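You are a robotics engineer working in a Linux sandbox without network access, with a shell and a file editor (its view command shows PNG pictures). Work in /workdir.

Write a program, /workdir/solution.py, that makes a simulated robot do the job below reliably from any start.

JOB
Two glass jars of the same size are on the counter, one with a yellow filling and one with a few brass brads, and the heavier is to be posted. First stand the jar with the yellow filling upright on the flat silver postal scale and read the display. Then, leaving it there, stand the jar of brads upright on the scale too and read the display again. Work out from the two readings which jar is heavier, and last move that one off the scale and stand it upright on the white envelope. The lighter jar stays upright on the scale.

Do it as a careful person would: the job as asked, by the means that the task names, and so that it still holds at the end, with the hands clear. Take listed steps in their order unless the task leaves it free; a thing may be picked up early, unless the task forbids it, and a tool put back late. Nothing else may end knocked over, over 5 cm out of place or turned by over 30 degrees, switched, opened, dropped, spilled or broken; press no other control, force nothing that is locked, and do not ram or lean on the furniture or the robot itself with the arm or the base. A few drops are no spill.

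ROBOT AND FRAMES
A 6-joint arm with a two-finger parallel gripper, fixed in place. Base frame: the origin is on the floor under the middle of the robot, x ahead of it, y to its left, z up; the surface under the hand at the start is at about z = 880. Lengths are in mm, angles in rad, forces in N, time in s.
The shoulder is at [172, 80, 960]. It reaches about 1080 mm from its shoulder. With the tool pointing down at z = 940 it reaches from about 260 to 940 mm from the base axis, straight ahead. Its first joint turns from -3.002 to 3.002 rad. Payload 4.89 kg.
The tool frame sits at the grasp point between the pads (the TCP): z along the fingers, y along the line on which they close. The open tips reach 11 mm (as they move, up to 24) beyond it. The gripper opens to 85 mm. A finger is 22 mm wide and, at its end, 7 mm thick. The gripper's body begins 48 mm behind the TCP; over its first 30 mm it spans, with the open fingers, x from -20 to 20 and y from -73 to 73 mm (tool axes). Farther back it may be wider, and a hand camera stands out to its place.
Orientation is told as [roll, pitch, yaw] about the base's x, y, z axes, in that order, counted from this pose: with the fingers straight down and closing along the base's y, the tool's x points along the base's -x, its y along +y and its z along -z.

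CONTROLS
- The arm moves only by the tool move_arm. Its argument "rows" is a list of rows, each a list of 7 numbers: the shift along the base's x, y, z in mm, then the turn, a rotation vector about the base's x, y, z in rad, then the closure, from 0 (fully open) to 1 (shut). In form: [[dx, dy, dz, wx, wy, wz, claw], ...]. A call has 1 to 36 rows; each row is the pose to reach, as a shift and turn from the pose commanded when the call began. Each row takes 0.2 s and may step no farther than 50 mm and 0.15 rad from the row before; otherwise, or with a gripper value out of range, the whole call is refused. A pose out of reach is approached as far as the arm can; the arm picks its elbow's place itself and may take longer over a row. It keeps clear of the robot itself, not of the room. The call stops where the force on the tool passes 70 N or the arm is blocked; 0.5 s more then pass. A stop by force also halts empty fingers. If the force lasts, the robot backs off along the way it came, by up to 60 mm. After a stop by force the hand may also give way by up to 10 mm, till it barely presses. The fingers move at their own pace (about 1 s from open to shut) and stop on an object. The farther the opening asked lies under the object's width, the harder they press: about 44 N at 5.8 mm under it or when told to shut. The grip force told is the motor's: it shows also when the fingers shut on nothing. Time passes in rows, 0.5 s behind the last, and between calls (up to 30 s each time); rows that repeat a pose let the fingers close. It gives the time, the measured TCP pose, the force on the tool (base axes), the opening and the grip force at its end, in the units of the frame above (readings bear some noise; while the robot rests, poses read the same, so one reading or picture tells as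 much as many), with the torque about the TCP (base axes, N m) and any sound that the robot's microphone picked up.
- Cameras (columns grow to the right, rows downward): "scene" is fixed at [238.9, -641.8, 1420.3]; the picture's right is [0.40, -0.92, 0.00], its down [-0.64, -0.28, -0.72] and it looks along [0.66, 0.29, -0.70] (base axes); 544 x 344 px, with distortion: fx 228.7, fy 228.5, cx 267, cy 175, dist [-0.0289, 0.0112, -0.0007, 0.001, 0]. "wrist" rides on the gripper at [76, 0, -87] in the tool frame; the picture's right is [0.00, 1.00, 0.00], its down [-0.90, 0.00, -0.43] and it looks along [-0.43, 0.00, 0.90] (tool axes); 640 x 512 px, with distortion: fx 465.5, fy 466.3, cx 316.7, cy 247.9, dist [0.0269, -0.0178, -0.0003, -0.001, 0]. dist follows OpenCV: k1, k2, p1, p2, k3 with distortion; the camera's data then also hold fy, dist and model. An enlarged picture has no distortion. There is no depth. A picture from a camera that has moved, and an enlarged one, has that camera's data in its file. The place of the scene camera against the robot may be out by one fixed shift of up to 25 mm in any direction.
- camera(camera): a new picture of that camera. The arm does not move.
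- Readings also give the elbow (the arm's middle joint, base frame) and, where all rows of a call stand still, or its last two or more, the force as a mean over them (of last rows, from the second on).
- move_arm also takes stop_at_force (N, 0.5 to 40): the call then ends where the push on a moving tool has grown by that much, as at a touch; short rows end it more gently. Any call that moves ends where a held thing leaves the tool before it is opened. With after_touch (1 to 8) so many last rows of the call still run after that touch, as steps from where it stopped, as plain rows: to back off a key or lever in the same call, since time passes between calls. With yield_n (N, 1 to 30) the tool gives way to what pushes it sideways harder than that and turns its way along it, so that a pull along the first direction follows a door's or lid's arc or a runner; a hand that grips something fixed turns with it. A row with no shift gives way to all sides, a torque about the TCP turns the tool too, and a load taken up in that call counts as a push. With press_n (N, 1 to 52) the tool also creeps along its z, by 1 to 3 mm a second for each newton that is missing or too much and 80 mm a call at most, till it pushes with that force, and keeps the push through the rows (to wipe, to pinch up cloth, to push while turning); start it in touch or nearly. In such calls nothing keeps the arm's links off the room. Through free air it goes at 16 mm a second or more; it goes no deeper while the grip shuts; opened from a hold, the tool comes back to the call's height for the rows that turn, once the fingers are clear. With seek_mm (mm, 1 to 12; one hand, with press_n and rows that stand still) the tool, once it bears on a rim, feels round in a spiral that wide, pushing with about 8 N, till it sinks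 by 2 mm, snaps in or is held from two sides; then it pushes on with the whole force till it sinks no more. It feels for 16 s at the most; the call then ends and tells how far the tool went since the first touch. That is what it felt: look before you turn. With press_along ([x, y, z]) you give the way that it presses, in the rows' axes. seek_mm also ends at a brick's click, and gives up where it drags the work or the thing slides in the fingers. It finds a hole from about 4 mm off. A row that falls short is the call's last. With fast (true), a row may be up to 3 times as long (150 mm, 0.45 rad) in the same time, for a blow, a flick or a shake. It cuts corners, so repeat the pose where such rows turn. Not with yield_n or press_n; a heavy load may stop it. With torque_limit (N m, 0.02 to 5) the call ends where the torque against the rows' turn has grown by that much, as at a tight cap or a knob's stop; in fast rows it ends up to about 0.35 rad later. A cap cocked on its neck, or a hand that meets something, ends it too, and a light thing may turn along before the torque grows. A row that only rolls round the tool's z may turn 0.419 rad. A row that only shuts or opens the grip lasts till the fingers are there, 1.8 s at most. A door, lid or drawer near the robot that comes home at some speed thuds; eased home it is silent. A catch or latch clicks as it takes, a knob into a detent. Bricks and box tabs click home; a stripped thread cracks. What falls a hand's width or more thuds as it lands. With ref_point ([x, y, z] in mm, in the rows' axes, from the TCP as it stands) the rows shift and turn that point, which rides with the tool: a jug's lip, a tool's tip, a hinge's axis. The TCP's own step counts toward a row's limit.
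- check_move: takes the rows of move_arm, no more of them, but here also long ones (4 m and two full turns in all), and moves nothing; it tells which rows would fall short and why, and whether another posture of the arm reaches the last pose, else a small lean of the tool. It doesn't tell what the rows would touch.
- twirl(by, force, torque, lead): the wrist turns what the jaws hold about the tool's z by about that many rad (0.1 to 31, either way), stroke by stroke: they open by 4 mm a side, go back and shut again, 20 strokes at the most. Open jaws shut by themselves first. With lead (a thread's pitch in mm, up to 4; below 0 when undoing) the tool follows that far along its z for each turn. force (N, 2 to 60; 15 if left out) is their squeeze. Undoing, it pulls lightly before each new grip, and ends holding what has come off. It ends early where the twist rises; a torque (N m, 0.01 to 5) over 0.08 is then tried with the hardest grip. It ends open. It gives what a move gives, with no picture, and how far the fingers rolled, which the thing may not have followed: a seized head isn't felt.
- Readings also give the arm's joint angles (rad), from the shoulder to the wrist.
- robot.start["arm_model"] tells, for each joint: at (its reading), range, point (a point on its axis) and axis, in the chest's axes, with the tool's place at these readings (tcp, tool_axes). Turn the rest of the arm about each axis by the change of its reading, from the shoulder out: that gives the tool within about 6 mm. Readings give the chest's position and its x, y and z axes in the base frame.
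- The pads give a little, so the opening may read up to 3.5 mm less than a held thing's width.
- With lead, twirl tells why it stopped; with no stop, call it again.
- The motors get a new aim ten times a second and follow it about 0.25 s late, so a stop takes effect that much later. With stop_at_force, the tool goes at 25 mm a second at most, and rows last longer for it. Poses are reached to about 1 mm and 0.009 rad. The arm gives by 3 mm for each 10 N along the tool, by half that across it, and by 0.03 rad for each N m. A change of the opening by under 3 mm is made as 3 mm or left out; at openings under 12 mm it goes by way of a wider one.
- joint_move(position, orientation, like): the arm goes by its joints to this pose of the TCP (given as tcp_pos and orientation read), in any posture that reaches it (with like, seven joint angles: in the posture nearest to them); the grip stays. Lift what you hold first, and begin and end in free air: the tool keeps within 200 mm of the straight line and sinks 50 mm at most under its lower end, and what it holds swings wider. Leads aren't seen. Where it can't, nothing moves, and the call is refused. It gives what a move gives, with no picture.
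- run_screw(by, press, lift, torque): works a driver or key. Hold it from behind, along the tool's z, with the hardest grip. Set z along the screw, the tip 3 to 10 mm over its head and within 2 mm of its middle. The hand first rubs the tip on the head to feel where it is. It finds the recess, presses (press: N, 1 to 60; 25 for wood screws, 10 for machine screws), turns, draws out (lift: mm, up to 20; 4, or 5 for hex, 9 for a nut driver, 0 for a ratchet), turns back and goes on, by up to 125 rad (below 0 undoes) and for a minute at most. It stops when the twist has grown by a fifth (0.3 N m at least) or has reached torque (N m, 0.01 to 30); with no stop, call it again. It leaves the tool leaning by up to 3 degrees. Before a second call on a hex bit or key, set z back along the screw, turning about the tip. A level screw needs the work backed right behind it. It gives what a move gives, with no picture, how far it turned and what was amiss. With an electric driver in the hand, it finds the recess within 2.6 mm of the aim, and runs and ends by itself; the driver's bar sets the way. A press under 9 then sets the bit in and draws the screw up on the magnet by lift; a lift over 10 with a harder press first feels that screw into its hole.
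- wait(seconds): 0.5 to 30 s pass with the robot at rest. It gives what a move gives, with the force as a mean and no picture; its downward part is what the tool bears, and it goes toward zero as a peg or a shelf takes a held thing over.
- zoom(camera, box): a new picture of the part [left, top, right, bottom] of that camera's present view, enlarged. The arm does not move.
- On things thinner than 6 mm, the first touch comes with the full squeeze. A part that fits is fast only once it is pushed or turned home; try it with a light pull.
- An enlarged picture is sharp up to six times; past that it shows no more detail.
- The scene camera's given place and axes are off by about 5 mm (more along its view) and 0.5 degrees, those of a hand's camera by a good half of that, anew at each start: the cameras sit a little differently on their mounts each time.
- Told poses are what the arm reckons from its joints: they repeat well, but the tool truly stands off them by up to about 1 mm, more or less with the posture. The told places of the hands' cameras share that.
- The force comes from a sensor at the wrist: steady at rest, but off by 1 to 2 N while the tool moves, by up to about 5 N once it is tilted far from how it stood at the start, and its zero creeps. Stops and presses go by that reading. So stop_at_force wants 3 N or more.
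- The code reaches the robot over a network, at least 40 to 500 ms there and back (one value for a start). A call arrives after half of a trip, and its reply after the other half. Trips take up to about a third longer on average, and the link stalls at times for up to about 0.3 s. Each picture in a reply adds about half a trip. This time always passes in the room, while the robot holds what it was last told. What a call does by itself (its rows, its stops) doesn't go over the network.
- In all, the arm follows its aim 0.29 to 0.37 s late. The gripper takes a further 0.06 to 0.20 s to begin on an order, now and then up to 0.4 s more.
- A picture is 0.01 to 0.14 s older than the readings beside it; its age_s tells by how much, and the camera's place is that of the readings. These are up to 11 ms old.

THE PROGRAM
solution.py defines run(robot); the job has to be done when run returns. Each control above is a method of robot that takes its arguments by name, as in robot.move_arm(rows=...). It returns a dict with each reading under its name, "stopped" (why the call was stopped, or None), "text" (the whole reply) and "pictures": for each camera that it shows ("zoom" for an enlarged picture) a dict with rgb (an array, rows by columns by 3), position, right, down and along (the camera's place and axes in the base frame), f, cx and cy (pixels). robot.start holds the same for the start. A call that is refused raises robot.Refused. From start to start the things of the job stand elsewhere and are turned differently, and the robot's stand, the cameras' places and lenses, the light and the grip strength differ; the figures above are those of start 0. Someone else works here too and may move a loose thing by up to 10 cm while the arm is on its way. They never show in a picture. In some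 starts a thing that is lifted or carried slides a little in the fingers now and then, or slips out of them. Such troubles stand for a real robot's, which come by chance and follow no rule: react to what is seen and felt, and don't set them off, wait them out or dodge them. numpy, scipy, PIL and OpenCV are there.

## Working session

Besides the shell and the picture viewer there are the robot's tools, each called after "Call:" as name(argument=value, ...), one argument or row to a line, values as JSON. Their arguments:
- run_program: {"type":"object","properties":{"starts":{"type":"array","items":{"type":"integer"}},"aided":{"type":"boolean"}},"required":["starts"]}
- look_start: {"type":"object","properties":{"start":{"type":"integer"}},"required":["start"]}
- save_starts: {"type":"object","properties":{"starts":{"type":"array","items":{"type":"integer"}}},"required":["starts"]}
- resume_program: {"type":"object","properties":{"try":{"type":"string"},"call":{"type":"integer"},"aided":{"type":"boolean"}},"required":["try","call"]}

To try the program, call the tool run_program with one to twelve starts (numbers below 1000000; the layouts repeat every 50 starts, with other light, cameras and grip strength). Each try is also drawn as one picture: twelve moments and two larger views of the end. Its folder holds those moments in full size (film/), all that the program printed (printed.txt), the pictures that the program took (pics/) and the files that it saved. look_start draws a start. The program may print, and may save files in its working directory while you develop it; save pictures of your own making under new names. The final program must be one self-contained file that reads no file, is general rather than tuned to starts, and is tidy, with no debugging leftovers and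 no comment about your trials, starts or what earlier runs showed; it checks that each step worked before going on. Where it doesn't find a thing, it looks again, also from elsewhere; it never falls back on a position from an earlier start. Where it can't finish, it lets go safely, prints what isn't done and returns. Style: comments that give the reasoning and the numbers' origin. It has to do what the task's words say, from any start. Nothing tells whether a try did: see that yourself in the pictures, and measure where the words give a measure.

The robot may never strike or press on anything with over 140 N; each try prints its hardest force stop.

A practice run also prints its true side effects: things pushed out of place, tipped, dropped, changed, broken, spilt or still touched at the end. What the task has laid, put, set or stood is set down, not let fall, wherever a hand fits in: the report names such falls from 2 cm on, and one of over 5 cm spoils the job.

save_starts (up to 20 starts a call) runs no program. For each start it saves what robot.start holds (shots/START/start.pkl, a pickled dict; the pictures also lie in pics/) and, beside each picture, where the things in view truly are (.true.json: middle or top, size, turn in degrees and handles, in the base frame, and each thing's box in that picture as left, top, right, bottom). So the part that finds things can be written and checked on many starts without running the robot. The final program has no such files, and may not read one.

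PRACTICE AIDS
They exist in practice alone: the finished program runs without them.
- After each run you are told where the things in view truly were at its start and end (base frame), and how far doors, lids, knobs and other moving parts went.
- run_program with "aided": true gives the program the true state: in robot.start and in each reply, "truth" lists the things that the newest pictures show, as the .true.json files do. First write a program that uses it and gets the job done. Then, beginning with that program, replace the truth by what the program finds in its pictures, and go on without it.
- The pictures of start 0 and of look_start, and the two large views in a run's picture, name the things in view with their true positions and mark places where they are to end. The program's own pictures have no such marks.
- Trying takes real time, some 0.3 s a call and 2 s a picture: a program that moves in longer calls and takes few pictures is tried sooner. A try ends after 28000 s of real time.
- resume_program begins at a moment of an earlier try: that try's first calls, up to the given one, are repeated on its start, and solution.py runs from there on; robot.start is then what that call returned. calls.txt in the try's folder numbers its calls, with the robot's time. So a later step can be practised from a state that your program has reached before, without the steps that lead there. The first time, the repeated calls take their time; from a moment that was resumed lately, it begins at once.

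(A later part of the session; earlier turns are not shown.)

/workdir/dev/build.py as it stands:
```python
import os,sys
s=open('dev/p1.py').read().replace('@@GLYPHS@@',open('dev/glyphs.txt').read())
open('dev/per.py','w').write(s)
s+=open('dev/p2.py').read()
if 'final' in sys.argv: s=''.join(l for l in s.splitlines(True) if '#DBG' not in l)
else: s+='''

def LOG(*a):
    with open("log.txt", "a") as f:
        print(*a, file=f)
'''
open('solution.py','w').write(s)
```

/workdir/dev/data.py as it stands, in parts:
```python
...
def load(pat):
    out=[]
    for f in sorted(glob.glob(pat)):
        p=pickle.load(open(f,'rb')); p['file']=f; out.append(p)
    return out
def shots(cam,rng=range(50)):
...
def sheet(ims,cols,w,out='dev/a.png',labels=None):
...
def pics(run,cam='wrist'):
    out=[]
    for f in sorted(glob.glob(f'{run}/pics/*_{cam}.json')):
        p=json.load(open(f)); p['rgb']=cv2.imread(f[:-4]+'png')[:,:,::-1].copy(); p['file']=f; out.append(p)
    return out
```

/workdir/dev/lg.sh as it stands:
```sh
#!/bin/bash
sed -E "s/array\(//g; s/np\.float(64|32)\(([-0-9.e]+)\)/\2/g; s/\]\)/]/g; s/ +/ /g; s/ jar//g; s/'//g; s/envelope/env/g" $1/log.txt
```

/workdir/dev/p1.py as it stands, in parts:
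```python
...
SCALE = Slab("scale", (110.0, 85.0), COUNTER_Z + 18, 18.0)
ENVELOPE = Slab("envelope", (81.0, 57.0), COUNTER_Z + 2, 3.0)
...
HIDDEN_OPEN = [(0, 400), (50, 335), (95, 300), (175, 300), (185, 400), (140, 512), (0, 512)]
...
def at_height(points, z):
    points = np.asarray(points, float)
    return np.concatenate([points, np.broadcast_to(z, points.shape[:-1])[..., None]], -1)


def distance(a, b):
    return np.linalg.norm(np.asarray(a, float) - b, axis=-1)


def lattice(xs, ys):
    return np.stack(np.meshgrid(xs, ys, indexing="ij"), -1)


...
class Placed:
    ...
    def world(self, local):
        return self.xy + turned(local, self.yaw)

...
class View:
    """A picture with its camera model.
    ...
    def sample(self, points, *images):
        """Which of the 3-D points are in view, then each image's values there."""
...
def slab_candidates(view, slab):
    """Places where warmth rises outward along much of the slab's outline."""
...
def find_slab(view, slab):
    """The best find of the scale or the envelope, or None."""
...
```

```bash
cd /workdir; for s in 17 18 21; do echo "== $s"; cat runs/013_start$s/printed.txt; bash dev/lg.sh runs/013_start$s | cut -c1-230; done
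```

```text
== 17
The display read 170 g, then 347 g: the brad jar is the heavier (177 g against 170 g).
Done: the brad jar is on the envelope; the scale shows 170 g.
survey 3.8 [ 460.5 -226.4 1290.2] [] [([ 498.8, -463. ], 880.0, yellow, 0.88)]
survey 6.2 [ 459.5 -356.3 1290.2] [(scale, [ 517.7, -296.2], 0.0, 1.0, 0.72)] [([ 498.6, -461.8], 880.0, yellow, 0.94)]
survey 9.1 [ 427.7 -165.4 1289.4] [(scale, [ 517.7, -296.2], 0.0, 1.0, 0.72)] []
survey 11.4 [ 337.7 -296.1 1290.9] [(scale, [ 517.7, -296.2], 0.0, 1.0, 0.72)] [([ 368.9, -462.3], 880.0, None, 0.92), ([ 499.5, -462.5], 880.0, yellow, 0.7)]
survey 14.1 [ 518.2 -296.4 1290.8] [(scale, [ 517.7, -296.2], 0.0, 1.0, 0.72)] [([ 498.6, -462.5], 880.0, yellow, 0.91)]
survey 18.2 [ 440.5 -589.4 1287.9] [(scale, [ 517.7, -296.2], 0.0, 1.0, 0.72), (env, [ 456.5, -636.5], 1.48, 1.0, 1.0)] [([ 498.8, -461.1], 880.0, yellow, 0.94), ([ 368.4, -461.2], 880.0, brad, 0.62), ([ 741.8, -737.9], 880.0, Non
sight 22.6 yellow [ 498.8 -461.1] [([ 499.8, -460.4], 880.0, yellow, 0.95, 25.2)]
sight 26.2 yellow [ 499.8 -460.4] [([ 501.1, -458.7], 880.0, yellow, 0.87, 25.5)]
camera error [-1.7 -0.6 0.4] [[ 4.99995648e+02, -4.60409245e+02, -3.14319431e-01], [ 501.05640387, -458.05469584, 1.17073978]]
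survey 32.0 [ 397.5 -467. 1289.9] [(scale, [ 519.9, -295.6], 0.0, 0.9, 0.8), (env, [ 458.3, -636.2], 1.48, 1.0, 1.0)] [([ 500.4, -460.8], 880.0, yellow, 0.94), ([ 370.4, -460.8], 880.0, None, 0.92)]
sight 36.5 yellow [ 500.4 -460.8] [([ 501.1, -459.9], 880.0, yellow, 0.95, 25.1)]
shift 45.2 [ 501.4 -460.1 939.9] 1.13 59.5 
shift 49.1 [ 532.3 -418.9 939.7] 0.58 59.5 
confirm 0.09 1.0 [-0. 2.5] 0.012 0.0
shift 53.9 [ 531.7 -351.1 958.3] 1.08 59.5 
confirm 0.08 1.0 [-0. 2.1] 0.009 -0.0
shift 58.6 [ 572.9 -277. 958. ] 1.04 59.5 
lower [ 573.1 -277.1 953. ] 1.0 stopped in row 5: the force on the tool changed by
lower [ 573.2 -277.2 952.9] -0.6 stopped in row 3: the force on the tool changed by
survey 68.6 [ 399.4 -466.5 1289.7] [(scale, [ 519.3, -295.7], 0.0, 0.9, 0.81), (env, [ 458.1, -636.2], 1.48, 1.0, 1.0)] [([ 370.2, -460.7], 880.0, None, 0.92)]
survey 71.6 [ 483.2 -276.6 1289.7] [(scale, [ 519.3, -295.7], 0.0, 0.9, 0.81), (env, [ 458.1, -636.2], 1.48, 1.0, 1.0)] [([ 572.8, -277.9], 898.0, yellow, 0.66)]
read 170
read 170
survey 81.3 [ 398.7 -465.6 1290. ] [(scale, [ 519.4, -295.9], 0.0, 0.9, 0.81), (env, [ 458. , -636.2], 1.48, 1.0, 1.0)] [([ 370.1, -461. ], 880.0, None, 0.92)]
survey 84.6 [ 483.6 -278. 1289.3] [(scale, [ 519.4, -295.9], 0.0, 0.9, 0.81), (env, [ 458. , -636.2], 1.48, 1.0, 1.0)] [([ 572.9, -278. ], 898.0, yellow, 0.65)]
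sight 89.0 brad [ 370.1 -461. ] [([ 371.2, -459.8], 880.0, None, 0.94, 25.2)]
shift 97.2 [ 371.4 -459.5 939.7] 1.41 59.5 
shift 104.1 [ 496.6 -419.5 939.4] 1.03 59.5 
confirm 0.08 1.0 [-0. 1.8] -0.009 0.56643844
shift 109.0 [ 494.2 -351.1 958.3] 1.22 59.5 
confirm 0.06 1.0 [-0. 1.5] -0.007 0.9418981
shift 111.9 [ 503. -313.5 958.2] 1.14 59.5 
lower [ 503.1 -313.7 950.5] -0.2 stopped in row 7: the force on the tool changed by
survey 120.7 [ 398.9 -466.2 1290.1] [(scale, [ 519.8, -295.3], 0.0, 0.9, 0.81), (env, [ 458.2, -636.1], 1.48, 1.0, 1.0)] [([ 503.1, -314.1], 898.0, None, 0.76)]
survey 123.8 [ 483.1 -277.8 1289.5] [(scale, [ 519.8, -295.3], 0.0, 0.9, 0.81), (env, [ 458.2, -636.1], 1.48, 1.0, 1.0)] [([ 572.9, -278. ], 898.0, yellow, 0.65), ([ 502.5, -313.8], 898.0, None, 0.54)]
read 347
read 347
survey 133.3 [ 398. -465.4 1290.4] [(scale, [ 519.4, -295.6], 0.0, 0.9, 0.82), (env, [ 457.9, -636. ], 1.48, 1.0, 1.0)] [([ 502.8, -314.2], 898.0, None, 0.74)]
survey 136.4 [ 483.8 -277.4 1290.3] [(scale, [ 519.4, -295.6], 0.0, 0.9, 0.82), (env, [ 457.9, -636. ], 1.48, 1.0, 1.0)] [([ 572.9, -278.1], 898.0, yellow, 0.67), ([ 502.4, -314. ], 898.0, None, 0.55)]
sight 140.0 brad [ 502.8 -314.2] [([ 574.3, -276.8], 898.0, None, 0.75, 25.2), ([ 503.7, -313. ], 898.0, brad, 0.74, 24.9)]
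shift 148.8 [ 503.7 -313.4 958.2] 1.43 59.5 
shift 151.9 [ 495.1 -350.1 957.3] 1.16 59.5 
shift 155.1 [ 495.7 -399.7 958.7] 1.52 59.5 
shift 157.8 [ 496. -419.2 941.7] 1.08 59.5 
shift 167.8 [ 457.9 -635.3 942.3] 1.48 59.5 
lower [ 458.4 -635.7 934.2] 0.2 stopped in row 7: the force on the tool changed by
survey 176.8 [ 398.2 -465. 1290. ] [(scale, [ 519.9, -295.8], 0.0, 0.9, 0.82), (env, [ 458.4, -636.4], 1.48, 0.82, 1.0)] [([ 458. , -639.3], 880.0, brad, 0.73)]
survey 179.7 [ 482.8 -278. 1290.2] [(scale, [ 519.9, -295.8], 0.0, 0.9, 0.82), (env, [ 458.4, -636.4], 1.48, 0.82, 1.0)] [([ 572.7, -278.2], 898.0, yellow, 0.67)]
read 170
read 170
== 18
Once more: the brad jar slipped or met something.
The display read 170 g, then 347 g: the brad jar is the heavier (177 g against 170 g).
Done: the brad jar is on the envelope; the scale shows 170 g.
survey 4.4 [ 531.4 -297.8 1290.6] [(scale, [ 627.7, -293.5], 0.0, 1.0, 1.0)] [([ 607.7, -458.7], 880.0, yellow, 0.93), ([ 477.8, -458.7], 880.0, brad, 0.76)]
survey 7.0 [ 537.8 -424. 1289.6] [(scale, [ 627.7, -293.5], 0.0, 1.0, 1.0)] [([ 607.6, -458.7], 880.0, yellow, 0.94), ([ 477.6, -459. ], 880.0, None, 0.87)]
survey 9.9 [ 537.9 -162.8 1290.2] [(scale, [ 627.7, -293.5], 0.0, 1.0, 1.0)] []
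survey 12.3 [ 447.1 -293.9 1290.6] [(scale, [ 627.7, -293.5], 0.0, 1.0, 1.0)] [([ 477.8, -458.5], 880.0, brad, 0.8), ([ 607.4, -458.5], 880.0, yellow, 0.55)]
survey 14.9 [ 628.6 -293.2 1290. ] [(scale, [ 627.7, -293.5], 0.0, 1.0, 1.0)] [([ 607.3, -458.3], 880.0, yellow, 0.9)]
survey 18.6 [ 579.4 -472.5 1288. ] [(scale, [ 627.7, -293.5], 0.0, 1.0, 1.0)] [([ 607.5, -459.4], 880.0, yellow, 0.93)]
survey 24.4 [ 537.6 107.4 1290.6] [(scale, [ 627.7, -293.5], 0.0, 1.0, 1.0)] []
survey 28.2 [ 537.9 506.3 1290.5] [(scale, [ 627.7, -293.5], 0.0, 1.0, 1.0), (env, [535.9, 721.2], 0.0, 1.0, 1.0)] []
sight 37.3 yellow [ 607.6 -458.7] [([ 605.6, -458.2], 880.0, yellow, 0.75, 25.2)]
sight 41.1 yellow [ 605.6 -458.2] [([ 602.3, -463.3], 880.0, yellow, 0.87, 25.3)]
camera error [ 4.3 0.7 -0.2] [[ 6.05909490e+02, -4.58241521e+02, -6.05720015e-01], [ 6.02345706e+02, -4.63194564e+02, 1.17109286e-01]]
survey 48.0 [ 491.2 214.6 1290.2] [] []
survey 53.4 [ 512.8 -463.7 1289.2] [(scale, [ 622.9, -294.8], 0.0, 0.91, 1.0), (env, [ 470.9, -615.1], -0.97, 0.77, 1.0)] [([ 603.2, -459.6], 880.0, yellow, 0.94), ([ 473.1, -460.2], 880.0, None, 0.9)]
sight 58.6 yellow [ 603.2 -459.6] [([ 601.3, -458.8], 880.0, yellow, 0.76, 25.2)]
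shift 67.1 [ 601.3 -458.9 940.1] 1.68 59.5 
shift 70.7 [ 623.2 -418.3 939.8] 1.33 59.5 
confirm 0.09 1.0 [-0. 2.1] 0.01 -0.0
shift 75.6 [ 623.2 -349.4 958.3] 1.38 59.5 
confirm 0.08 1.0 [-0. 1.8] 0.0 0.0
shift 80.7 [ 675.2 -277. 958.2] 1.6 59.5 
lower [ 676. -276.9 953.8] -1.5 stopped in row 6: the force on the tool changed by
survey 89.9 [ 456.7 -455.1 1290.3] [(scale, [ 623.4, -294.2], 0.0, 0.86, 0.99), (env, [ 471. , -614.8], -0.97, 1.0, 0.97)] [([ 473.5, -459.7], 880.0, None, 0.89)]
survey 93.1 [ 585.2 -276.9 1290.2] [(scale, [ 623.4, -294.2], 0.0, 0.86, 0.99), (env, [ 471. , -614.8], -0.97, 1.0, 0.97)] [([ 677.9, -276.3], 898.0, yellow, 0.71)]
read 170
read 170
survey 103.4 [ 456.5 -454.5 1289.5] [(scale, [ 623.1, -294.3], 0.0, 0.86, 0.99), (env, [ 470.8, -614.8], -0.97, 1.0, 0.98)] [([ 473.3, -459.8], 880.0, None, 0.88)]
survey 106.5 [ 588.4 -275.7 1290.1] [(scale, [ 623.1, -294.3], 0.0, 0.86, 0.99), (env, [ 470.8, -614.8], -0.97, 1.0, 0.98)] [([ 677.9, -275.8], 898.0, yellow, 0.71)]
sight 111.0 brad [ 473.3 -459.8] [([ 471.3, -459.3], 880.0, brad, 0.77, 25.3)]
shift 119.3 [ 472. -460.1 939.8] 0.93 59.5 
shift 126.0 [ 591.7 -419.4 940.8] -1.35 59.5 stopped in row 7: the force on the tool 
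lower [ 591.6 -419.5 940.8] -0.4 stopped in row 3: the force on the tool changed by
SETBACK the brad slipped or met something
survey 134.3 [ 456.6 -454.5 1289.9] [(scale, [ 622.5, -294.3], 0.0, 0.86, 0.99), (env, [ 470.7, -615.1], -0.97, 1.0, 0.97)] [([ 589.2, -419.4], 880.0, brad, 0.93)]
survey 137.5 [ 588.1 -275.3 1290.6] [(scale, [ 622.5, -294.3], 0.0, 0.86, 0.99), (env, [ 470.7, -615.1], -0.97, 1.0, 0.97)] [([ 589.4, -418.8], 880.0, brad, 0.87), ([ 677.7, -275.9], 898.0, yellow, 0.71)]
sight 141.6 brad [ 589.2 -419.4] [([ 587.4, -419.1], 880.0, brad, 0.77, 25.2)]
shift 150.1 [ 587. -419. 939.4] 0.6 59.5 
shift 152.5 [ 599. -417.6 940.4] 0.81 59.5 
confirm 0.06 1.0 [-0. 1.1] 0.003 1.0015109
shift 157.4 [ 598.9 -348.9 957.6] 1.15 59.2 
confirm 0.06 1.0 [-0. 0.7] -0.007 0.7636536
shift 160.4 [ 604.8 -312.4 957.9] 0.52 59.2 
lower [ 605.1 -312.5 951.3] 0.5 stopped in row 6: the force on the tool changed by
survey 169.6 [ 456.3 -454.8 1290.9] [(scale, [ 623. , -294.3], 0.0, 0.86, 0.99), (env, [ 471. , -615.1], -0.97, 1.0, 0.97)] [([ 606.2, -312.2], 898.0, brad, 0.6)]
survey 172.7 [ 587.8 -275.9 1291. ] [(scale, [ 623. , -294.3], 0.0, 0.86, 0.99), (env, [ 471. , -615.1], -0.97, 1.0, 0.97)] [([ 677.9, -276. ], 898.0, yellow, 0.73), ([ 605. , -312.7], 898.0, brad, 0.7)]
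read 347
read 347
survey 182.8 [ 456.1 -455.2 1289.9] [(scale, [ 622.9, -294.4], 0.0, 0.85, 0.99), (env, [ 470.8, -615.1], -0.97, 1.0, 0.97)] [([ 605.8, -312.5], 898.0, brad, 0.59)]
survey 185.9 [ 588.6 -275.4 1290.1] [(scale, [ 622.9, -294.4], 0.0, 0.85, 0.99), (env, [ 470.8, -615.1], -0.97, 1.0, 0.97)] [([ 678.3, -276.1], 898.0, yellow, 0.7), ([ 605.3, -312.8], 898.0, brad, 0.7)]
sight 189.7 brad [ 605.3 -312.8] [([ 676.6, -275.9], 898.0, yellow, 0.76, 25.3), ([ 604.3, -312. ], 898.0, brad, 0.65, 25.2)]
shift 198.2 [ 604.6 -311.2 958.1] 0.41 59.2 
shift 201.6 [ 598.6 -349.6 958. ] 1.15 59.2 
shift 204.9 [ 599.9 -399. 957.8] 0.11 59.2 
shift 207.6 [ 599.3 -417.7 942.3] 0.95 59.2 
shift 218.4 [ 470.6 -614.5 941.7] 1.06 59.2 
lower [ 470.6 -614.6 934.3] -0.9 stopped in row 6: the force on the tool changed by
survey 227.3 [ 456.6 -454.7 1288.9] [(scale, [ 623.2, -294.2], 0.0, 0.86, 0.99), (env, [ 471.1, -614.8], -0.97, 0.91, 0.96)] [([ 474. , -616.2], 880.0, brad, 0.84)]
survey 230.4 [ 588.7 -275.9 1290.1] [(scale, [ 623.2, -294.2], 0.0, 0.86, 0.99), (env, [ 471.1, -614.8], -0.97, 0.91, 0.96)] [([ 677.5, -276.4], 898.0, yellow, 0.72)]
read 170
read 170
== 21
Once more: the yellow jar slipped or met something.
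The display read 170 g, then 347 g: the brad jar is the heavier (177 g against 170 g).
Once more: the brad jar slipped or met something.
Done: the brad jar is on the envelope; the scale shows 170 g.
survey 6.9 [ 437.5 -284. 1289.2] [(scale, [ 518.3, -298.1], -0.0, 1.0, 1.0)] [([ 497.2, -464.7], 880.0, yellow, 0.9), ([ 366.5, -463.9], 880.0, brad, 0.66)]
survey 9.7 [ 428.4 -428.3 1290.2] [(scale, [ 518.3, -298.1], -0.0, 1.0, 1.0), (env, [ 498.7, -597.2], 0.06, 1.0, 1.0)] [([ 497.9, -463.8], 880.0, yellow, 0.93), ([ 366.6, -463.7], 880.0, None, 0.86)]
sight 13.9 yellow [ 497.9 -463.8] [([ 497.4, -462.9], 880.0, yellow, 0.9, 25.9)]
sight 17.7 yellow [ 497.4 -462.9] [([ 496.2, -458.2], 880.0, yellow, 0.79, 26.0)]
camera error [-3.6 -3.1 3.4] [[ 495.70842332, -462.90345932, 3.08885571], [ 496.20668319, -456.25803768, 3.78659698]]
survey 23.7 [ 418.5 -448. 1290.1] [(scale, [ 521.2, -295.7], -0.0, 1.0, 1.0), (env, [ 501.7, -593. ], 0.06, 1.0, 1.0)] [([ 500.4, -460.7], 880.0, yellow, 0.94), ([ 369.4, -458.8], 880.0, None, 0.9)]
sight 28.6 yellow [ 500.4 -460.7] [([ 499.2, -459.4], 880.0, yellow, 0.87, 25.2)]
shift 37.2 [ 499.3 -459. 939.8] -0.2 59.6 
lower [ 499.3 -459. 939.8] -0.0 stopped in row 3: the force on the tool changed by
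SETBACK the yellow slipped or met something
survey 44.8 [ 422. -444.5 1289.3] [(scale, [ 520.8, -295.3], -0.0, 1.0, 1.0), (env, [ 501.2, -592.5], 0.07, 1.0, 1.0)] [([ 499.6, -459.2], 880.0, yellow, 0.93), ([ 368.9, -457.9], 880.0, None, 0.89)]
sight 49.3 yellow [ 499.6 -459.2] [([ 498.6, -458.8], 880.0, yellow, 0.88, 25.3)]
shift 57.9 [ 498.6 -459.1 939.9] 0.81 59.6 
shift 61.7 [ 520.8 -418.3 939.9] 0.26 59.6 
confirm 0.08 1.0 [0. 2.1] 0.015 -0.0
shift 66.7 [ 520.8 -350.5 957.9] 0.57 59.6 
confirm 0.08 1.0 [0. 1.2] -0.004 0.0
shift 71.8 [ 573.4 -276.9 958.5] 0.5 59.6 
lower [ 573.3 -277.2 950.3] -0.4 stopped in row 7: the force on the tool changed by
survey 81.5 [ 420.6 -444.8 1289.5] [(scale, [ 520.9, -295.8], -0.0, 1.0, 0.93), (env, [ 501.4, -592.8], 0.07, 1.0, 1.0)] [([ 368.9, -458.3], 880.0, None, 0.89), ([ 574.9, -277.3], 898.0, yellow, 0.62)]
read 170
read 170
survey 93.0 [ 421.2 -444.8 1290.8] [(scale, [ 521. , -295.7], -0.0, 1.0, 0.93), (env, [ 501.5, -592.8], 0.06, 1.0, 1.0)] [([ 369.1, -458.2], 880.0, None, 0.89), ([ 574.7, -277.3], 898.0, yellow, 0.64)]
sight 97.7 brad [ 369.1 -458.2] [([ 369.1, -459.4], 880.0, brad, 0.91, 25.2)]
shift 106.2 [ 368.9 -460.5 938.9] 1.23 59.6 
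shift 113.5 [ 496.5 -417.9 940.2] 1.02 59.6 
confirm 0.06 1.0 [0. 1.1] -0.004 0.94291115
shift 118.5 [ 496.7 -350.8 958.4] 1.04 59.6 
confirm 0.06 1.0 [0. 2.] 0.003 0.76200527
shift 121.5 [ 504.1 -313.8 957.7] 1.02 59.6 
lower [ 504.3 -314. 950.3] -0.6 stopped in row 7: the force on the tool changed by
survey 130.4 [ 421.2 -443.9 1290.6] [(scale, [ 520.9, -295.6], -0.0, 1.0, 0.93), (env, [ 501.4, -592.7], 0.07, 1.0, 1.0)] [([ 505. , -313.6], 898.0, brad, 0.72), ([ 574.8, -277.1], 898.0, yellow, 0.65)]
read 347
read 347
survey 141.8 [ 421.3 -444.6 1290.1] [(scale, [ 520.8, -295.8], -0.0, 1.0, 0.93), (env, [ 501.2, -592.9], 0.06, 1.0, 1.0)] [([ 504.8, -313.6], 898.0, brad, 0.71), ([ 574.9, -277.3], 898.0, yellow, 0.63)]
sight 146.8 brad [ 504.8 -313.6] [([ 573.9, -276.6], 898.0, yellow, 0.74, 25.6), ([ 504. , -314.2], 898.0, brad, 0.68, 25.2)]
shift 155.4 [ 503.7 -313.6 958.2] 1.17 59.6 
shift 158.9 [ 508. -351.2 958.2] -2.02 60.1 
lower [ 508. -351.3 958.2] -0.9 stopped in row 3: the force on the tool changed by
SETBACK the brad slipped or met something
survey 166.9 [ 420.9 -444.8 1290.3] [(scale, [ 520.8, -295.8], -0.0, 1.0, 0.93), (env, [ 501.3, -592.9], 0.07, 1.0, 1.0)] [([ 509. , -352.1], 898.0, brad, 0.71), ([ 574.8, -277.3], 898.0, yellow, 0.61)]
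sight 171.8 brad [ 509. -352.1] [([ 507.2, -350.9], 898.0, brad, 0.72, 24.9)]
shift 180.4 [ 507.7 -350.9 957.3] 1.35 59.6 
shift 182.7 [ 508.5 -350.9 958.1] 1.37 59.6 
shift 186.0 [ 508.2 -399.9 958.1] 1.29 59.6 
shift 188.8 [ 508.7 -419. 942.5] 0.8 59.6 
shift 197.1 [ 500.9 -592.3 941.1] 1.19 59.2 
lower [ 500.9 -592.5 937.6] 1.5 stopped in row 5: the force on the tool changed by
lower [ 500.9 -592.4 937.4] 1.6 stopped in row 3: the force on the tool changed by
lower [ 500.8 -592.4 937.2] -0.2 stopped in row 3: the force on the tool changed by
survey 208.1 [ 420.2 -443.4 1289.5] [(scale, [ 521.2, -295.4], -0.0, 1.0, 0.93), (env, [ 501.8, -592.7], 0.07, 0.86, 1.0)] [([ 502.6, -593.7], 880.0, brad, 0.68), ([ 575.3, -276.8], 898.0, yellow, 0.6)]
read 170
read 170
```

```bash
cd /workdir; ls runs/013_start18/pics | head -40; cat dev/data.py; cat dev/show.py; sed -n 1,30p runs/013_start18/calls.txt | cut -c1-220
```

```text
000_scene.json
000_scene.png
000_wrist.json
000_wrist.png
003_wrist.json
003_wrist.png
006_wrist.json
006_wrist.png
008_wrist.json
008_wrist.png
011_wrist.json
011_wrist.png
013_wrist.json
013_wrist.png
017_wrist.json
017_wrist.png
021_wrist.json
021_wrist.png
023_wrist.json
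023_wrist.png
027_wrist.json
027_wrist.png
030_wrist.json
030_wrist.png
034_wrist.json
034_wrist.png
037_wrist.json
037_wrist.png
041_wrist.json
041_wrist.png
048_wrist.json
048_wrist.png
050_wrist.json
050_wrist.png
060_wrist.json
060_wrist.png
063_wrist.json
063_wrist.png
066_wrist.json
066_wrist.png
import pickle,glob,json,numpy as np,cv2
def load(pat):
    out=[]
    for f in sorted(glob.glob(pat)):
        p=pickle.load(open(f,'rb')); p['file']=f; out.append(p)
    return out
def shots(cam,rng=range(50)):
    out=[]
    for s in rng:
        p=pickle.load(open(f'shots/{s}/start.pkl','rb'))['pictures'][cam]; T={}
        for c in('scene','wrist'):
            for t in json.load(open(f'shots/{s}/pics/000_{c}.true.json'))['things']:
                t['c']=np.array(t.get('centre',t.get('top'))); T[t['name']]=t
        p['known']=T; p['file']=f'shots/{s}/{cam}'; out.append(p)
    return out
def sheet(ims,cols,w,out='dev/a.png',labels=None):
    L=[];h=int(w*ims[0].shape[0]/ims[0].shape[1])
    for i,im in enumerate(ims):
        if im.ndim==2: im=np.dstack([im]*3)
        im=cv2.resize(np.ascontiguousarray(im[:,:,::-1]).astype(np.uint8),(w,h),interpolation=cv2.INTER_AREA)
        if labels: cv2.putText(im,str(labels[i]),(2,11),0,0.38,(0,160,0),1)
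        L.append(im)
    while len(L)%cols: L.append(L[0]*0)
    cv2.imwrite(out,np.vstack([np.hstack(L[i:i+cols]) for i in range(0,len(L),cols)]))
def lab(p): 
    a=p['file'].split('/'); return a[1].replace('_start','s')+' '+a[-1][:7]
def pics(run,cam='wrist'):
    out=[]
    for f in sorted(glob.glob(f'{run}/pics/*_{cam}.json')):
        p=json.load(open(f)); p['rgb']=cv2.imread(f[:-4]+'png')[:,:,::-1].copy(); p['file']=f; out.append(p)
    return out
import sys; sys.path.insert(0,'dev')
from data import *; from per import *
def draw(p):
    v=View(p,HIDDEN_OPEN); im=p['rgb'].copy()
    def dots(P,c,r=1):
        for q in v.project(P).reshape(-1,2): cv2.circle(im,(int(q[0]),int(q[1])),r,c,-1)
    s=find_slab(v,SCALE); J=find_jars(v,s)
    for j in J:
        v.blot_out(j); dots(at_height(j.xy+LID_RADIUS*ring(np.arange(0,6.3,.3)),j.base+86),{YELLOW:(255,255,0),BRADS:(255,0,255),None:(0,255,255)}[j.kind],2)
    e=find_slab(v,ENVELOPE); F=[x for x in(s,e) if x]
    for x in F: dots(at_height(x.world(outline(x.slab)[0]),x.slab.top),(0,255,0))
    if F:
        C=find_clutter(v,F,J)
        if len(C): dots(at_height(C,880),(0,0,255),1)
    return im
if __name__=='__main__':
    P=[]
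    for r in sys.argv[2:]:
        Q=[p for p in pics(r) if p['position'][2]>1330]
        P+=[Q[int(i)] for i in sys.argv[1].split(',')] if sys.argv[1]!='all' else Q
    sheet([draw(p) for p in P],3 if len(P)>4 else 2,520 if len(P)>4 else 640,labels=[p['file'][5:-11] for p in P])
1 2.6 s move_arm
2 4.4 s move_arm
3 4.5 s camera
4 7.0 s move_arm
5 7.1 s camera
6 9.9 s move_arm
7 10.0 s camera
8 12.3 s move_arm
9 12.4 s camera
10 14.9 s move_arm
11 15.0 s camera
12 17.7 s move_arm
13 18.6 s move_arm
14 18.7 s camera
15 20.4 s move_arm
16 24.4 s move_arm
17 24.5 s camera
18 28.2 s move_arm
19 28.3 s camera
20 35.0 s move_arm
21 37.3 s move_arm
22 37.4 s camera
23 41.1 s move_arm
24 41.2 s camera
25 43.5 s move_arm
26 48.0 s move_arm
27 48.1 s camera
28 53.4 s move_arm
29 53.5 s camera
30 56.3 s move_arm
```

```bash
cd /workdir; python dev/build.py; python dev/show.py 0,1,5,7,8,9 runs/013_start18; ls runs/013_start18 runs/013_start18/pics | head -20; cat shots/18/pics/000_scene.true.json | head -c 3000
```

```text
runs/013_start18:
calls.txt
film
film.png
log.txt
pics
printed.txt
solution.py

runs/013_start18/pics:
000_scene.json
000_scene.png
000_wrist.json
000_wrist.png
003_wrist.json
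003_wrist.png
006_wrist.json
006_wrist.png
008_wrist.json
008_wrist.png
{"time_s": 0.0, "things": [{"name": "bell jar", "centre": [600.0, -460.0, 921.0], "size": [60.0, 60.0, 83.0], "yaw": 90.0, "tilt": 0, "foot_top_z": [880.0, 963.0], "box": [251, 228, 268, 247]}, {"name": "postal scale pan", "top": [638.0, -295.0, 898.0], "size": [146.0, 140.0], "yaw": -90.0}, {"name": "brad jar", "centre": [470.0, -460.0, 921.0], "size": [60.0, 60.0, 83.0], "yaw": 90.0, "tilt": 0, "foot_top_z": [880.0, 963.0], "box": [237, 259, 257, 280]}, {"name": "envelope", "centre": [467.0, -615.0, 881.0], "size": [114.0, 162.0, 2.0], "yaw": 35.0, "tilt": 0, "foot_top_z": [880.0, 882.0], "box": [265, 262, 328, 312]}, {"name": "bag sealer arm", "centre": [675.0, -40.0, 1027.0], "handles": [[631.0, -40.0, 1071.0]], "moves": "turns", "axis": [0.0, -1.0, 0.0], "pivot": [822.0, -40.0, 960.0], "now": -0.0, "shut_open": [0.0, 24.0], "box": [142, 172, 186, 188]}, {"name": "card sleeve", "centre": [470.0, -100.0, 883.0], "size": [100.0, 150.0, 6.0], "yaw": -180.0, "tilt": 0, "foot_top_z": [880.0, 886.0], "box": [128, 233, 177, 263]}, {"name": "bag sealer", "centre": [700.0, -103.0, 924.0], "size": [202.0, 290.0, 88.0], "yaw": -90.0, "tilt": 0, "foot_top_z": [880.0, 968.0], "box": [142, 168, 213, 227]}, {"name": "price labeller print button", "centre": [534.0, 78.0, 923.0], "handles": [[534.0, 78.0, 926.0]], "moves": "slides", "axis": [0.0, 0.0, -1.0], "now": -0.0, "shut_open": [0.0, 3.0], "box": [119, 214, 125, 219]}, {"name": "price labeller six dollar button", "centre": [498.0, 72.0, 923.0], "handles": [[498.0, 72.0, 926.0]], "moves": "slides", "axis": [0.0, 0.0, -1.0], "now": -0.0, "shut_open": [0.0, 3.0], "box": [113, 221, 119, 226]}, {"name": "price labeller five dollar button", "centre": [498.0, 104.0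, 923.0], "handles": [[498.0, 104.0, 926.0]], "moves": "slides", "axis": [0.0, 0.0, -1.0], "now": -0.0, "shut_open": [0.0, 3.0], "box": [106, 219, 112, 224]}, {"name": "postal scale", "centre": [620.0, -295.0, 889.0], "size": [170.0, 220.0, 18.0], "yaw": -90.0, "tilt": 0, "foot_top_z": [880.0, 898.0], "box": [187, 203, 249, 253]}, {"name": "price labeller", "centre": [550.0, 153.0, 925.0], "size": [205.0, 150.0, 90.0], "yaw": -90.0, "tilt": 0, "foot_top_z": [880.0, 970.0], "box": [88, 190, 147, 236]}, {"name": "price labeller four dollar button", "centre": [498.0, 136.0, 923.0], "handles": [[498.0, 136.0, 926.0]], "moves": "slides", "axis": [0.0, 0.0, -1.0], "now": -0.0, "shut_open": [0.0, 3.0], "box": [99, 218, 106, 223]}, {"name": "postal scale tare button", "centre": [534.0, -350.0, 899.0], "handles": [[534.0, -350.0, 901.0]], "moves": "slides", "axis": [0.0, 0.0, -1.0], "now": -0.0, "shut_open": [0.0, 2.0]}, {"name": "price labeller three dollar button", "centre": [498.0, 168.0, 923.0], "handles": [[498.0, 168.0, 926.0]], "moves": "slides", "axis": [0.0, 0.0, -1.0], "now": -0.0, "shut_open": [0.0, 3.0], "box": [93, 216, 99, 220]}, {"name": "lid", "centre": [600.0, -460.0, 959.0], "size": [51.0, 51.0, 15.0], "yaw": 90.0, "tilt": 0, "foot_top_z": [
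```

View /workdir/dev/a.png

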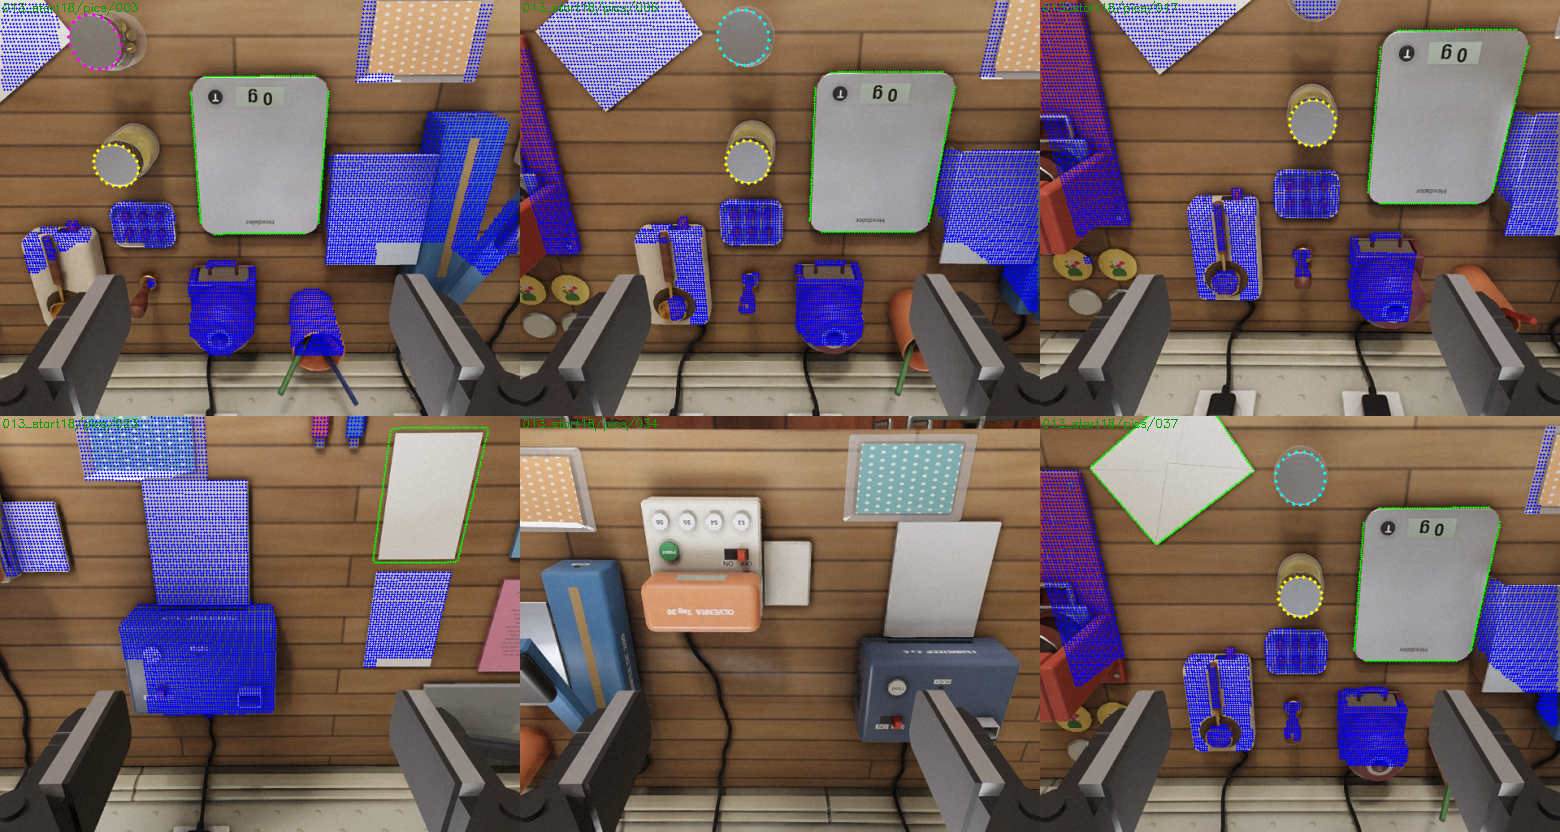

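```bash
cd /workdir; cat > dev/t_lay.py <<'E'
import sys; sys.path.insert(0,'dev')
from data import *
import collections
S=shots('scene')
names=collections.defaultdict(list)
for i,p in enumerate(S):
    T=p['known']; st=pickle.load(open(f'shots/{i}/start.pkl','rb'))
    e=T.get('envelope'); s=T.get('postal scale'); 
    sh=st['arm_model']
    print(i,'tcp',np.round(st['tcp_pos']).astype(int),'scale',s['c'][:2].astype(int) if s else None,'env-scale',(e['c']-s['c'])[:2].astype(int) if e and s else None, e['yaw'] if e else None, 'bell',(T['bell jar']['c']-s['c'])[:2].astype(int) if 'bell jar' in T else None,'brad',(T['brad jar']['c']-s['c'])[:2].astype(int) if 'brad jar' in T else None, 'chest',st.get('chest position'))
    for n,t in T.items():
        if 'size' in t and len(t['size'])==3 and t['size'][2]<25 and min(t['size'][:2])>80: names[n].append((t['size'],(t['c']-s['c'])[:2].astype(int).tolist()))
for n,v in names.items(): print(n,len(v),v[0][0],[x[1] for x in v[:5]])
E
python dev/t_lay.py
```

```text
0 tcp [ 433 -291 1147] scale [ 570 -245] env-scale [ -43 -339] 68.0 bell [ -20 -165] brad [-150 -165] chest [0.0, 0.0, 960.0]
1 tcp [ 541 -146 1123] scale [ 570 -295] env-scale [ -41 -289] 86.0 bell [ -20 -165] brad [-150 -165] chest [0.1, 0.2, 960.0]
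2 tcp [ 573 -232 1090] scale [ 570 -245] env-scale [ -59 -322] 24.0 bell [ -20 -165] brad [-150 -165] chest [-0.0, 0.1, 960.0]
3 tcp [ 543 -138 1125] scale [ 570 -295] env-scale [ -90 -328] -128.0 bell [ -20 -165] brad [-150 -165] chest [-0.1, 0.0, 960.0]
4 tcp [ 213 -433 1155] scale [ 520 -345] env-scale [ -67 -329] -106.0 bell [ -20 -165] brad [-150 -165] chest [0.0, 0.1, 960.0]
5 tcp [ 491  -32 1162] scale [ 620 -295] env-scale [ -38 -342] -78.0 bell [ -20 -165] brad [-150 -165] chest [-0.2, -0.1, 960.0]Traceback (most recent call last):
  File "/workdir/dev/t_lay.py", line 10, in <module>
    print(i,'tcp',np.round(st['tcp_pos']).astype(int),'scale',s['c'][:2].astype(int) if s else None,'env-scale',(e['c']-s['c'])[:2].astype(int) if e and s else None, e['yaw'] if e else None, 'bell',(T['bell jar']['c']-s['c'])[:2].astype(int) if 'bell jar' in T else None,'brad',(T['brad jar']['c']-s['c'])[:2].astype(int) if 'brad jar' in T else None, 'chest',st.get('chest position'))
                                                                                                                                                                                                                          ~^^^^^
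TypeError: 'NoneType' object is not subscriptable
```

```bash
cd /workdir; cat > dev/t_lay.py <<'E'
import sys; sys.path.insert(0,'dev')
from data import *
import collections
S=shots('scene')
names=collections.defaultdict(list)
for i,p in enumerate(S):
    T=p['known']; st=pickle.load(open(f'shots/{i}/start.pkl','rb'))
    e=T.get('envelope'); s=T.get('postal scale')
    c=s['c'][:2] if s else (T['postal scale pan']['c'][:2]-(18,0) if 'postal scale pan' in T else None)
    if c is None: print(i,'no scale'); continue
    rel=lambda n:(T[n]['c'][:2]-c).astype(int).tolist() if n in T else None
    sh=st['arm_model']['joints'][0]['point'] if 'joints' in st['arm_model'] else None
    print(i,'scale',c.astype(int),'env',rel('envelope'), e['yaw'] if e else None, rel('bell jar'),rel('brad jar'),sh)
    for n,t in T.items():
        if 'size' in t and len(t['size'])==3 and t['size'][2]<25 and min(t['size'][:2])>80: names[n].append((t['size'],rel(n)))
for n,v in names.items(): print(n,len(v),v[0][0],[x[1] for x in v[:4]])
print(st['arm_model'])
E
python dev/t_lay.py
```

```text
0 scale [ 570 -245] env [-43, -339] 68.0 [-20, -165] [-150, -165] None
1 scale [ 570 -295] env [-41, -289] 86.0 [-20, -165] [-150, -165] None
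2 scale [ 570 -245] env [-59, -322] 24.0 [-20, -165] [-150, -165] None
3 scale [ 570 -295] env [-90, -328] -128.0 [-20, -165] [-150, -165] None
4 scale [ 520 -345] env [-67, -329] -106.0 [-20, -165] [-150, -165] None
5 scale [ 620 -295] env [-38, -342] -78.0 [-20, -165] [-150, -165] None
6 scale [ 520 -345] env [-147, -317] 99.0 [-20, -165] [-150, -165] None
7 scale [ 520 -295] env [-57, -341] 173.0 [-20, -165] [-150, -165] None
8 scale [ 520 -295] env [-160, -295] 0.0 [-20, -165] [-150, -165] None
9 scale [ 620 -295] env [-83, -298] 101.0 [-20, -165] [-150, -165] None
10 scale [ 570 -295] env [-51, -351] -80.0 [-20, -165] [-150, -165] None
11 scale [ 570 -295] env [-131, -331] 109.0 [-20, -165] [-150, -165] None
12 scale [ 620 -295] env [-51, -316] 164.0 [-20, -165] [-150, -165] None
13 scale [ 570 -295] env [-101, -353] -106.0 [-20, -165] [-150, -165] None
14 scale [ 570 -295] env [-131, -336] -48.0 [-20, -165] [-150, -165] None
15 scale [ 570 -245] env [-122, -344] -71.0 [-20, -165] [-150, -165] None
16 scale [ 520 -295] env [-21, -331] -126.0 [-20, -165] [-150, -165] None
17 scale [ 520 -295] env [-62, -339] 175.0 [-20, -165] [-150, -165] None
18 scale [ 620 -295] env [-153, -320] 35.0 [-20, -165] [-150, -165] None
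19 scale [ 570 -345] env [-66, -321] 97.0 [-20, -165] [-150, -165] None
20 scale [ 570 -345] env [-97, -333] -11.0 [-20, -165] [-150, -165] None
21 scale [ 520 -295] env [-19, -297] -86.0 [-20, -165] [-150, -165] None
22 scale [ 570 -295] env [-42, -331] 94.0 [-20, -165] [-150, -165] None
23 scale [ 570 -245] env [-104, -332] -63.0 [-20, -165] [-150, -165] None
24 scale [ 570 -345] env [-86, -347] -96.0 [-20, -165] [-150, -165] None
25 scale [ 570 -295] env [-39, -323] 167.0 [-20, -165] [-150, -165] None
26 scale [ 520 -295] env [-43, -309] -27.0 [-20, -165] [-150, -165] None
27 scale [ 620 -345] env [-49, -320] -79.0 [-20, -165] [-150, -165] None
28 scale [ 620 -295] env [-23, -342] -63.0 [-20, -165] [-150, -165] None
29 scale [ 570 -295] env [-125, -316] -123.0 [-20, -165] [-150, -165] None
30 scale [ 620 -295] env [-80, -337] 165.0 [-20, -165] [-150, -165] None
31 scale [ 520 -295] env [-98, -275] 85.0 [-20, -165] [-150, -165] None
32 scale [ 620 -295] env [-146, -330] 62.0 [-20, -165] [-150, -165] None
33 scale [ 620 -345] env [-80, -331] -97.0 [-20, -165] [-150, -165] None
34 scale [ 620 -295] env [-10, -333] 113.0 [-20, -165] [-150, -165] None
35 scale [ 570 -295] env [-56, -318] -9.0 [-20, -165] [-150, -165] None
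36 scale [ 620 -345] env [-93, -329] -127.0 [-20, -165] [-150, -165] None
37 scale [ 620 -245] env [-31, -336] 88.0 [-20, -165] [-150, -165] None
38 scale [ 520 -345] env [-85, -324] 152.0 [-20, -165] [-150, -165] None
39 scale [ 620 -295] env [-139, -323] -143.0 [-20, -165] [-150, -165] None
40 scale [ 520 -345] env [-58, -338] 167.0 [-20, -165] [-150, -165] None
41 scale [ 570 -295] env [-96, -352] 98.0 [-20, -165] [-150, -165] None
42 scale [ 570 -345] env [-82, -336] -53.0 [-20, -165] [-150, -165] None
43 scale [ 570 -295] env [-122, -317] 165.0 [-20, -165] [-150, -165] None
44 scale [ 520 -245] env [-31, -318] 71.0 [-20, -165] [-150, -165] None
45 scale [ 570 -245] env [-142, -310] 119.0 [-20, -165] [-150, -165] None
46 scale [ 520 -295] env [-17, -291] 90.0 [-20, -165] [-150, -165] None
47 scale [ 620 -295] env [-160, -335] 3.0 [-20, -165] [-150, -165] None
48 scale [ 570 -345] env [-32, -327] -50.0 [-20, -165] [-150, -165] None
49 scale [ 620 -295] env [-23, -325] 64.0 [-20, -165] [-150, -165] None
envelope 50 [114.0, 162.0, 2.0] [[-43, -339], [-41, -289], [-59, -322], [-90, -328]]
postal scale 36 [170.0, 220.0, 18.0] [[0, 0], [0, 0], [0, 0], [0, 0]]
card sleeve 32 [100.0, 150.0, 6.0] [[-150, 195], [-150, 195], [-150, 195], [-150, 195]]
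{'at': [-0.87912, 0.11624, 0.0, 1.45787, 1.57359, 1.56853, -0.87947], 'range': [[-2.96706, 2.96706], [-1.65806, 1.95477], [0.0, 0.0], [0.03491, 2.86234], [-1.15192, 4.76475], [-2.96706, 2.96706], [-3.05433, 3.05433]], 'point': [[60.0, 0.0, 0.0], [166.3, 88.0, 0.0], [166.3, 88.0, 0.0], [96.8, -33.5, 422.1], [346.8, -335.4, 420.9], [444.7, -254.4, 420.9], [508.6, -331.3, 320.8]], 'axis': [[0.0, 0.0, 1.0], [0.7702, 0.6378, 0.0], [0.0, 0.0, 0.0], [0.7702, 0.6378, 0.0], [-0.7702, -0.6378, 0.0], [-0.6378, 0.7702, 0.0004], [0.0014, 0.0017, -1.0]], 'slides': [False, False, False, False, False, False, False], 'tcp': [508.8, -331.0, 178.8], 'tool_axes': [[-1.0, -0.0004, -0.0014], [-0.0004, 1.0, 0.0017], [0.0014, 0.0017, -1.0]]}
```

```bash
cd /workdir; cat > dev/t_lay2.py <<'E'
import sys; sys.path.insert(0,'dev')
from data import *; from per import *
import collections
S=shots('scene')
names=collections.Counter()
for i,p in enumerate(S):
    T=p['known']
    names.update(T.keys())
    v=View(p); s=find_slab(v,SCALE); e=find_slab(v,ENVELOPE)
    c=T['postal scale pan']['c'][:2]-(18,0) if 'postal scale pan' in T else T['postal scale']['c'][:2]
    cands=[(x.xy.round().tolist(),round(x.seen,2),round(x.agreed,2)) for x in slab_candidates(v,ENVELOPE) if distance(x.xy,T['envelope']['c'][:2])<40]
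    print(i,(s.xy-c).round() if s else None,(e.xy-T['envelope']['c'][:2]).round() if e else cands)
print(names)
E
python dev/t_lay2.py
```

```text
0 None [ 14. -16.]
1 [10.  5.] [ 7. -3.]
2 [-3.  3.] [-0. -0.]
3 [26. 14.] [24.  3.]
4 [-5.  5.] [-6. -6.]
5 [ 8. 16.] [6. 6.]
6 [ 6. -9.] [  3. -12.]
7 [2. 1.] [ -1. -13.]
8 [9. 7.] [ 4. -2.]
9 [ 3. -1.] [ 0. -9.]
10 [11. 10.] [7. 2.]
11 [0. 5.] [-1.  2.]
12 [-0. 10.] [1. 9.]
13 None [5. 2.]
14 None [-1.  3.]
15 [ 2. -3.] [-1. -6.]
16 [20. 21.] [20. 14.]
17 None [ -24. 1369.]
18 [ 1. -3.] [ 4. -7.]
19 None [([521.0, -657.0], np.float64(1.0), np.float64(0.57))]
20 [11.  7.] [ 8. -0.]
21 [ 7. 11.] [4. 3.]
22 [ 7. 27.] [ 6. 20.]
23 [ 8. 17.] [3. 5.]
24 [-1.  6.] [-2.  3.]
25 [17. 12.] [17.  3.]
26 [ 3. 13.] [-0.  6.]
27 [ 5. 16.] [2. 3.]
28 [18. -3.] [ 17. -17.]
29 [10. 17.] [3. 3.]
30 None [-7. -8.]
31 [27.  1.] [21. -6.]
32 None [12. -1.]
33 [3. 8.] [9. 6.]
34 None [24. -2.]
35 [24. 25.] [23. 15.]
36 None [ 18. -11.]
37 [20.  2.] [ 16. -12.]
38 [-4.  6.] [-6. -0.]
39 [12. -1.] [12. -2.]
40 [ 4. 17.] [ 1. 14.]
41 [1. 4.] [ 1. -6.]
42 [-10.  12.] [ -19. 1407.]
43 None []
44 None [-106.  538.]
45 None [([439.0, -554.0], np.float64(1.0), np.float64(0.81))]
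46 [-3.  3.] [-2. -4.]
47 None []
48 [19. 12.] [18.  4.]
49 [13. 13.] [16.  4.]
Counter({'bell jar': 50, 'postal scale pan': 50, 'brad jar': 50, 'envelope': 50, 'postal scale tare button': 38, 'lid': 36, 'postal scale': 36, 'card sleeve': 32, 'bag sealer arm': 28, 'bag sealer': 26, 'brass brad': 24, 'price labeller print button': 19, 'price labeller six dollar button': 18, 'price labeller': 17, 'coloured pencil': 16, 'price labeller five dollar button': 16, 'wax pellet': 15, 'price labeller four dollar button': 10, 'price labeller power switch': 10, 'price labeller three dollar button': 9, 'pencil sharpener': 7, 'price labeller cord': 6, 'shavings tray': 2, 'wax dish': 2, 'wax warmer power switch': 2, 'pen cup': 2, 'bag sealer plug': 2, 'photo printer print button': 1})
```

```bash
cd /workdir; cat > dev/t_env.py <<'E'
import sys; sys.path.insert(0,'dev')
from data import *; from per import *
ims=[];labs=[]
for r in sorted(glob.glob('runs/01[0-3]_*')):
    n=0
    for p in pics(r):
        if p['position'][2]<1330: continue
        v=View(p,HIDDEN_OPEN); e=find_slab(v,ENVELOPE)
        if e and e.seen>0.9 and (n==0 or e.xy[1]>0):
            g=lattice(np.arange(-70,70,.7),np.arange(-95,95,.7))[...,::-1]
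            vis,*ch=v.sample(at_height(e.world(g),882),*cv2.split(v.rgb))
            im=np.dstack(ch); m=np.median(im)
            ims.append(np.clip((im-m)*5+170,0,255)); labs.append(p['file'][5:-11]); n+=1
        if n and r!='runs/013_start18': break
sheet(ims,6,260,labels=labs)
E
python dev/t_env.py
```

```text
(no output)
```

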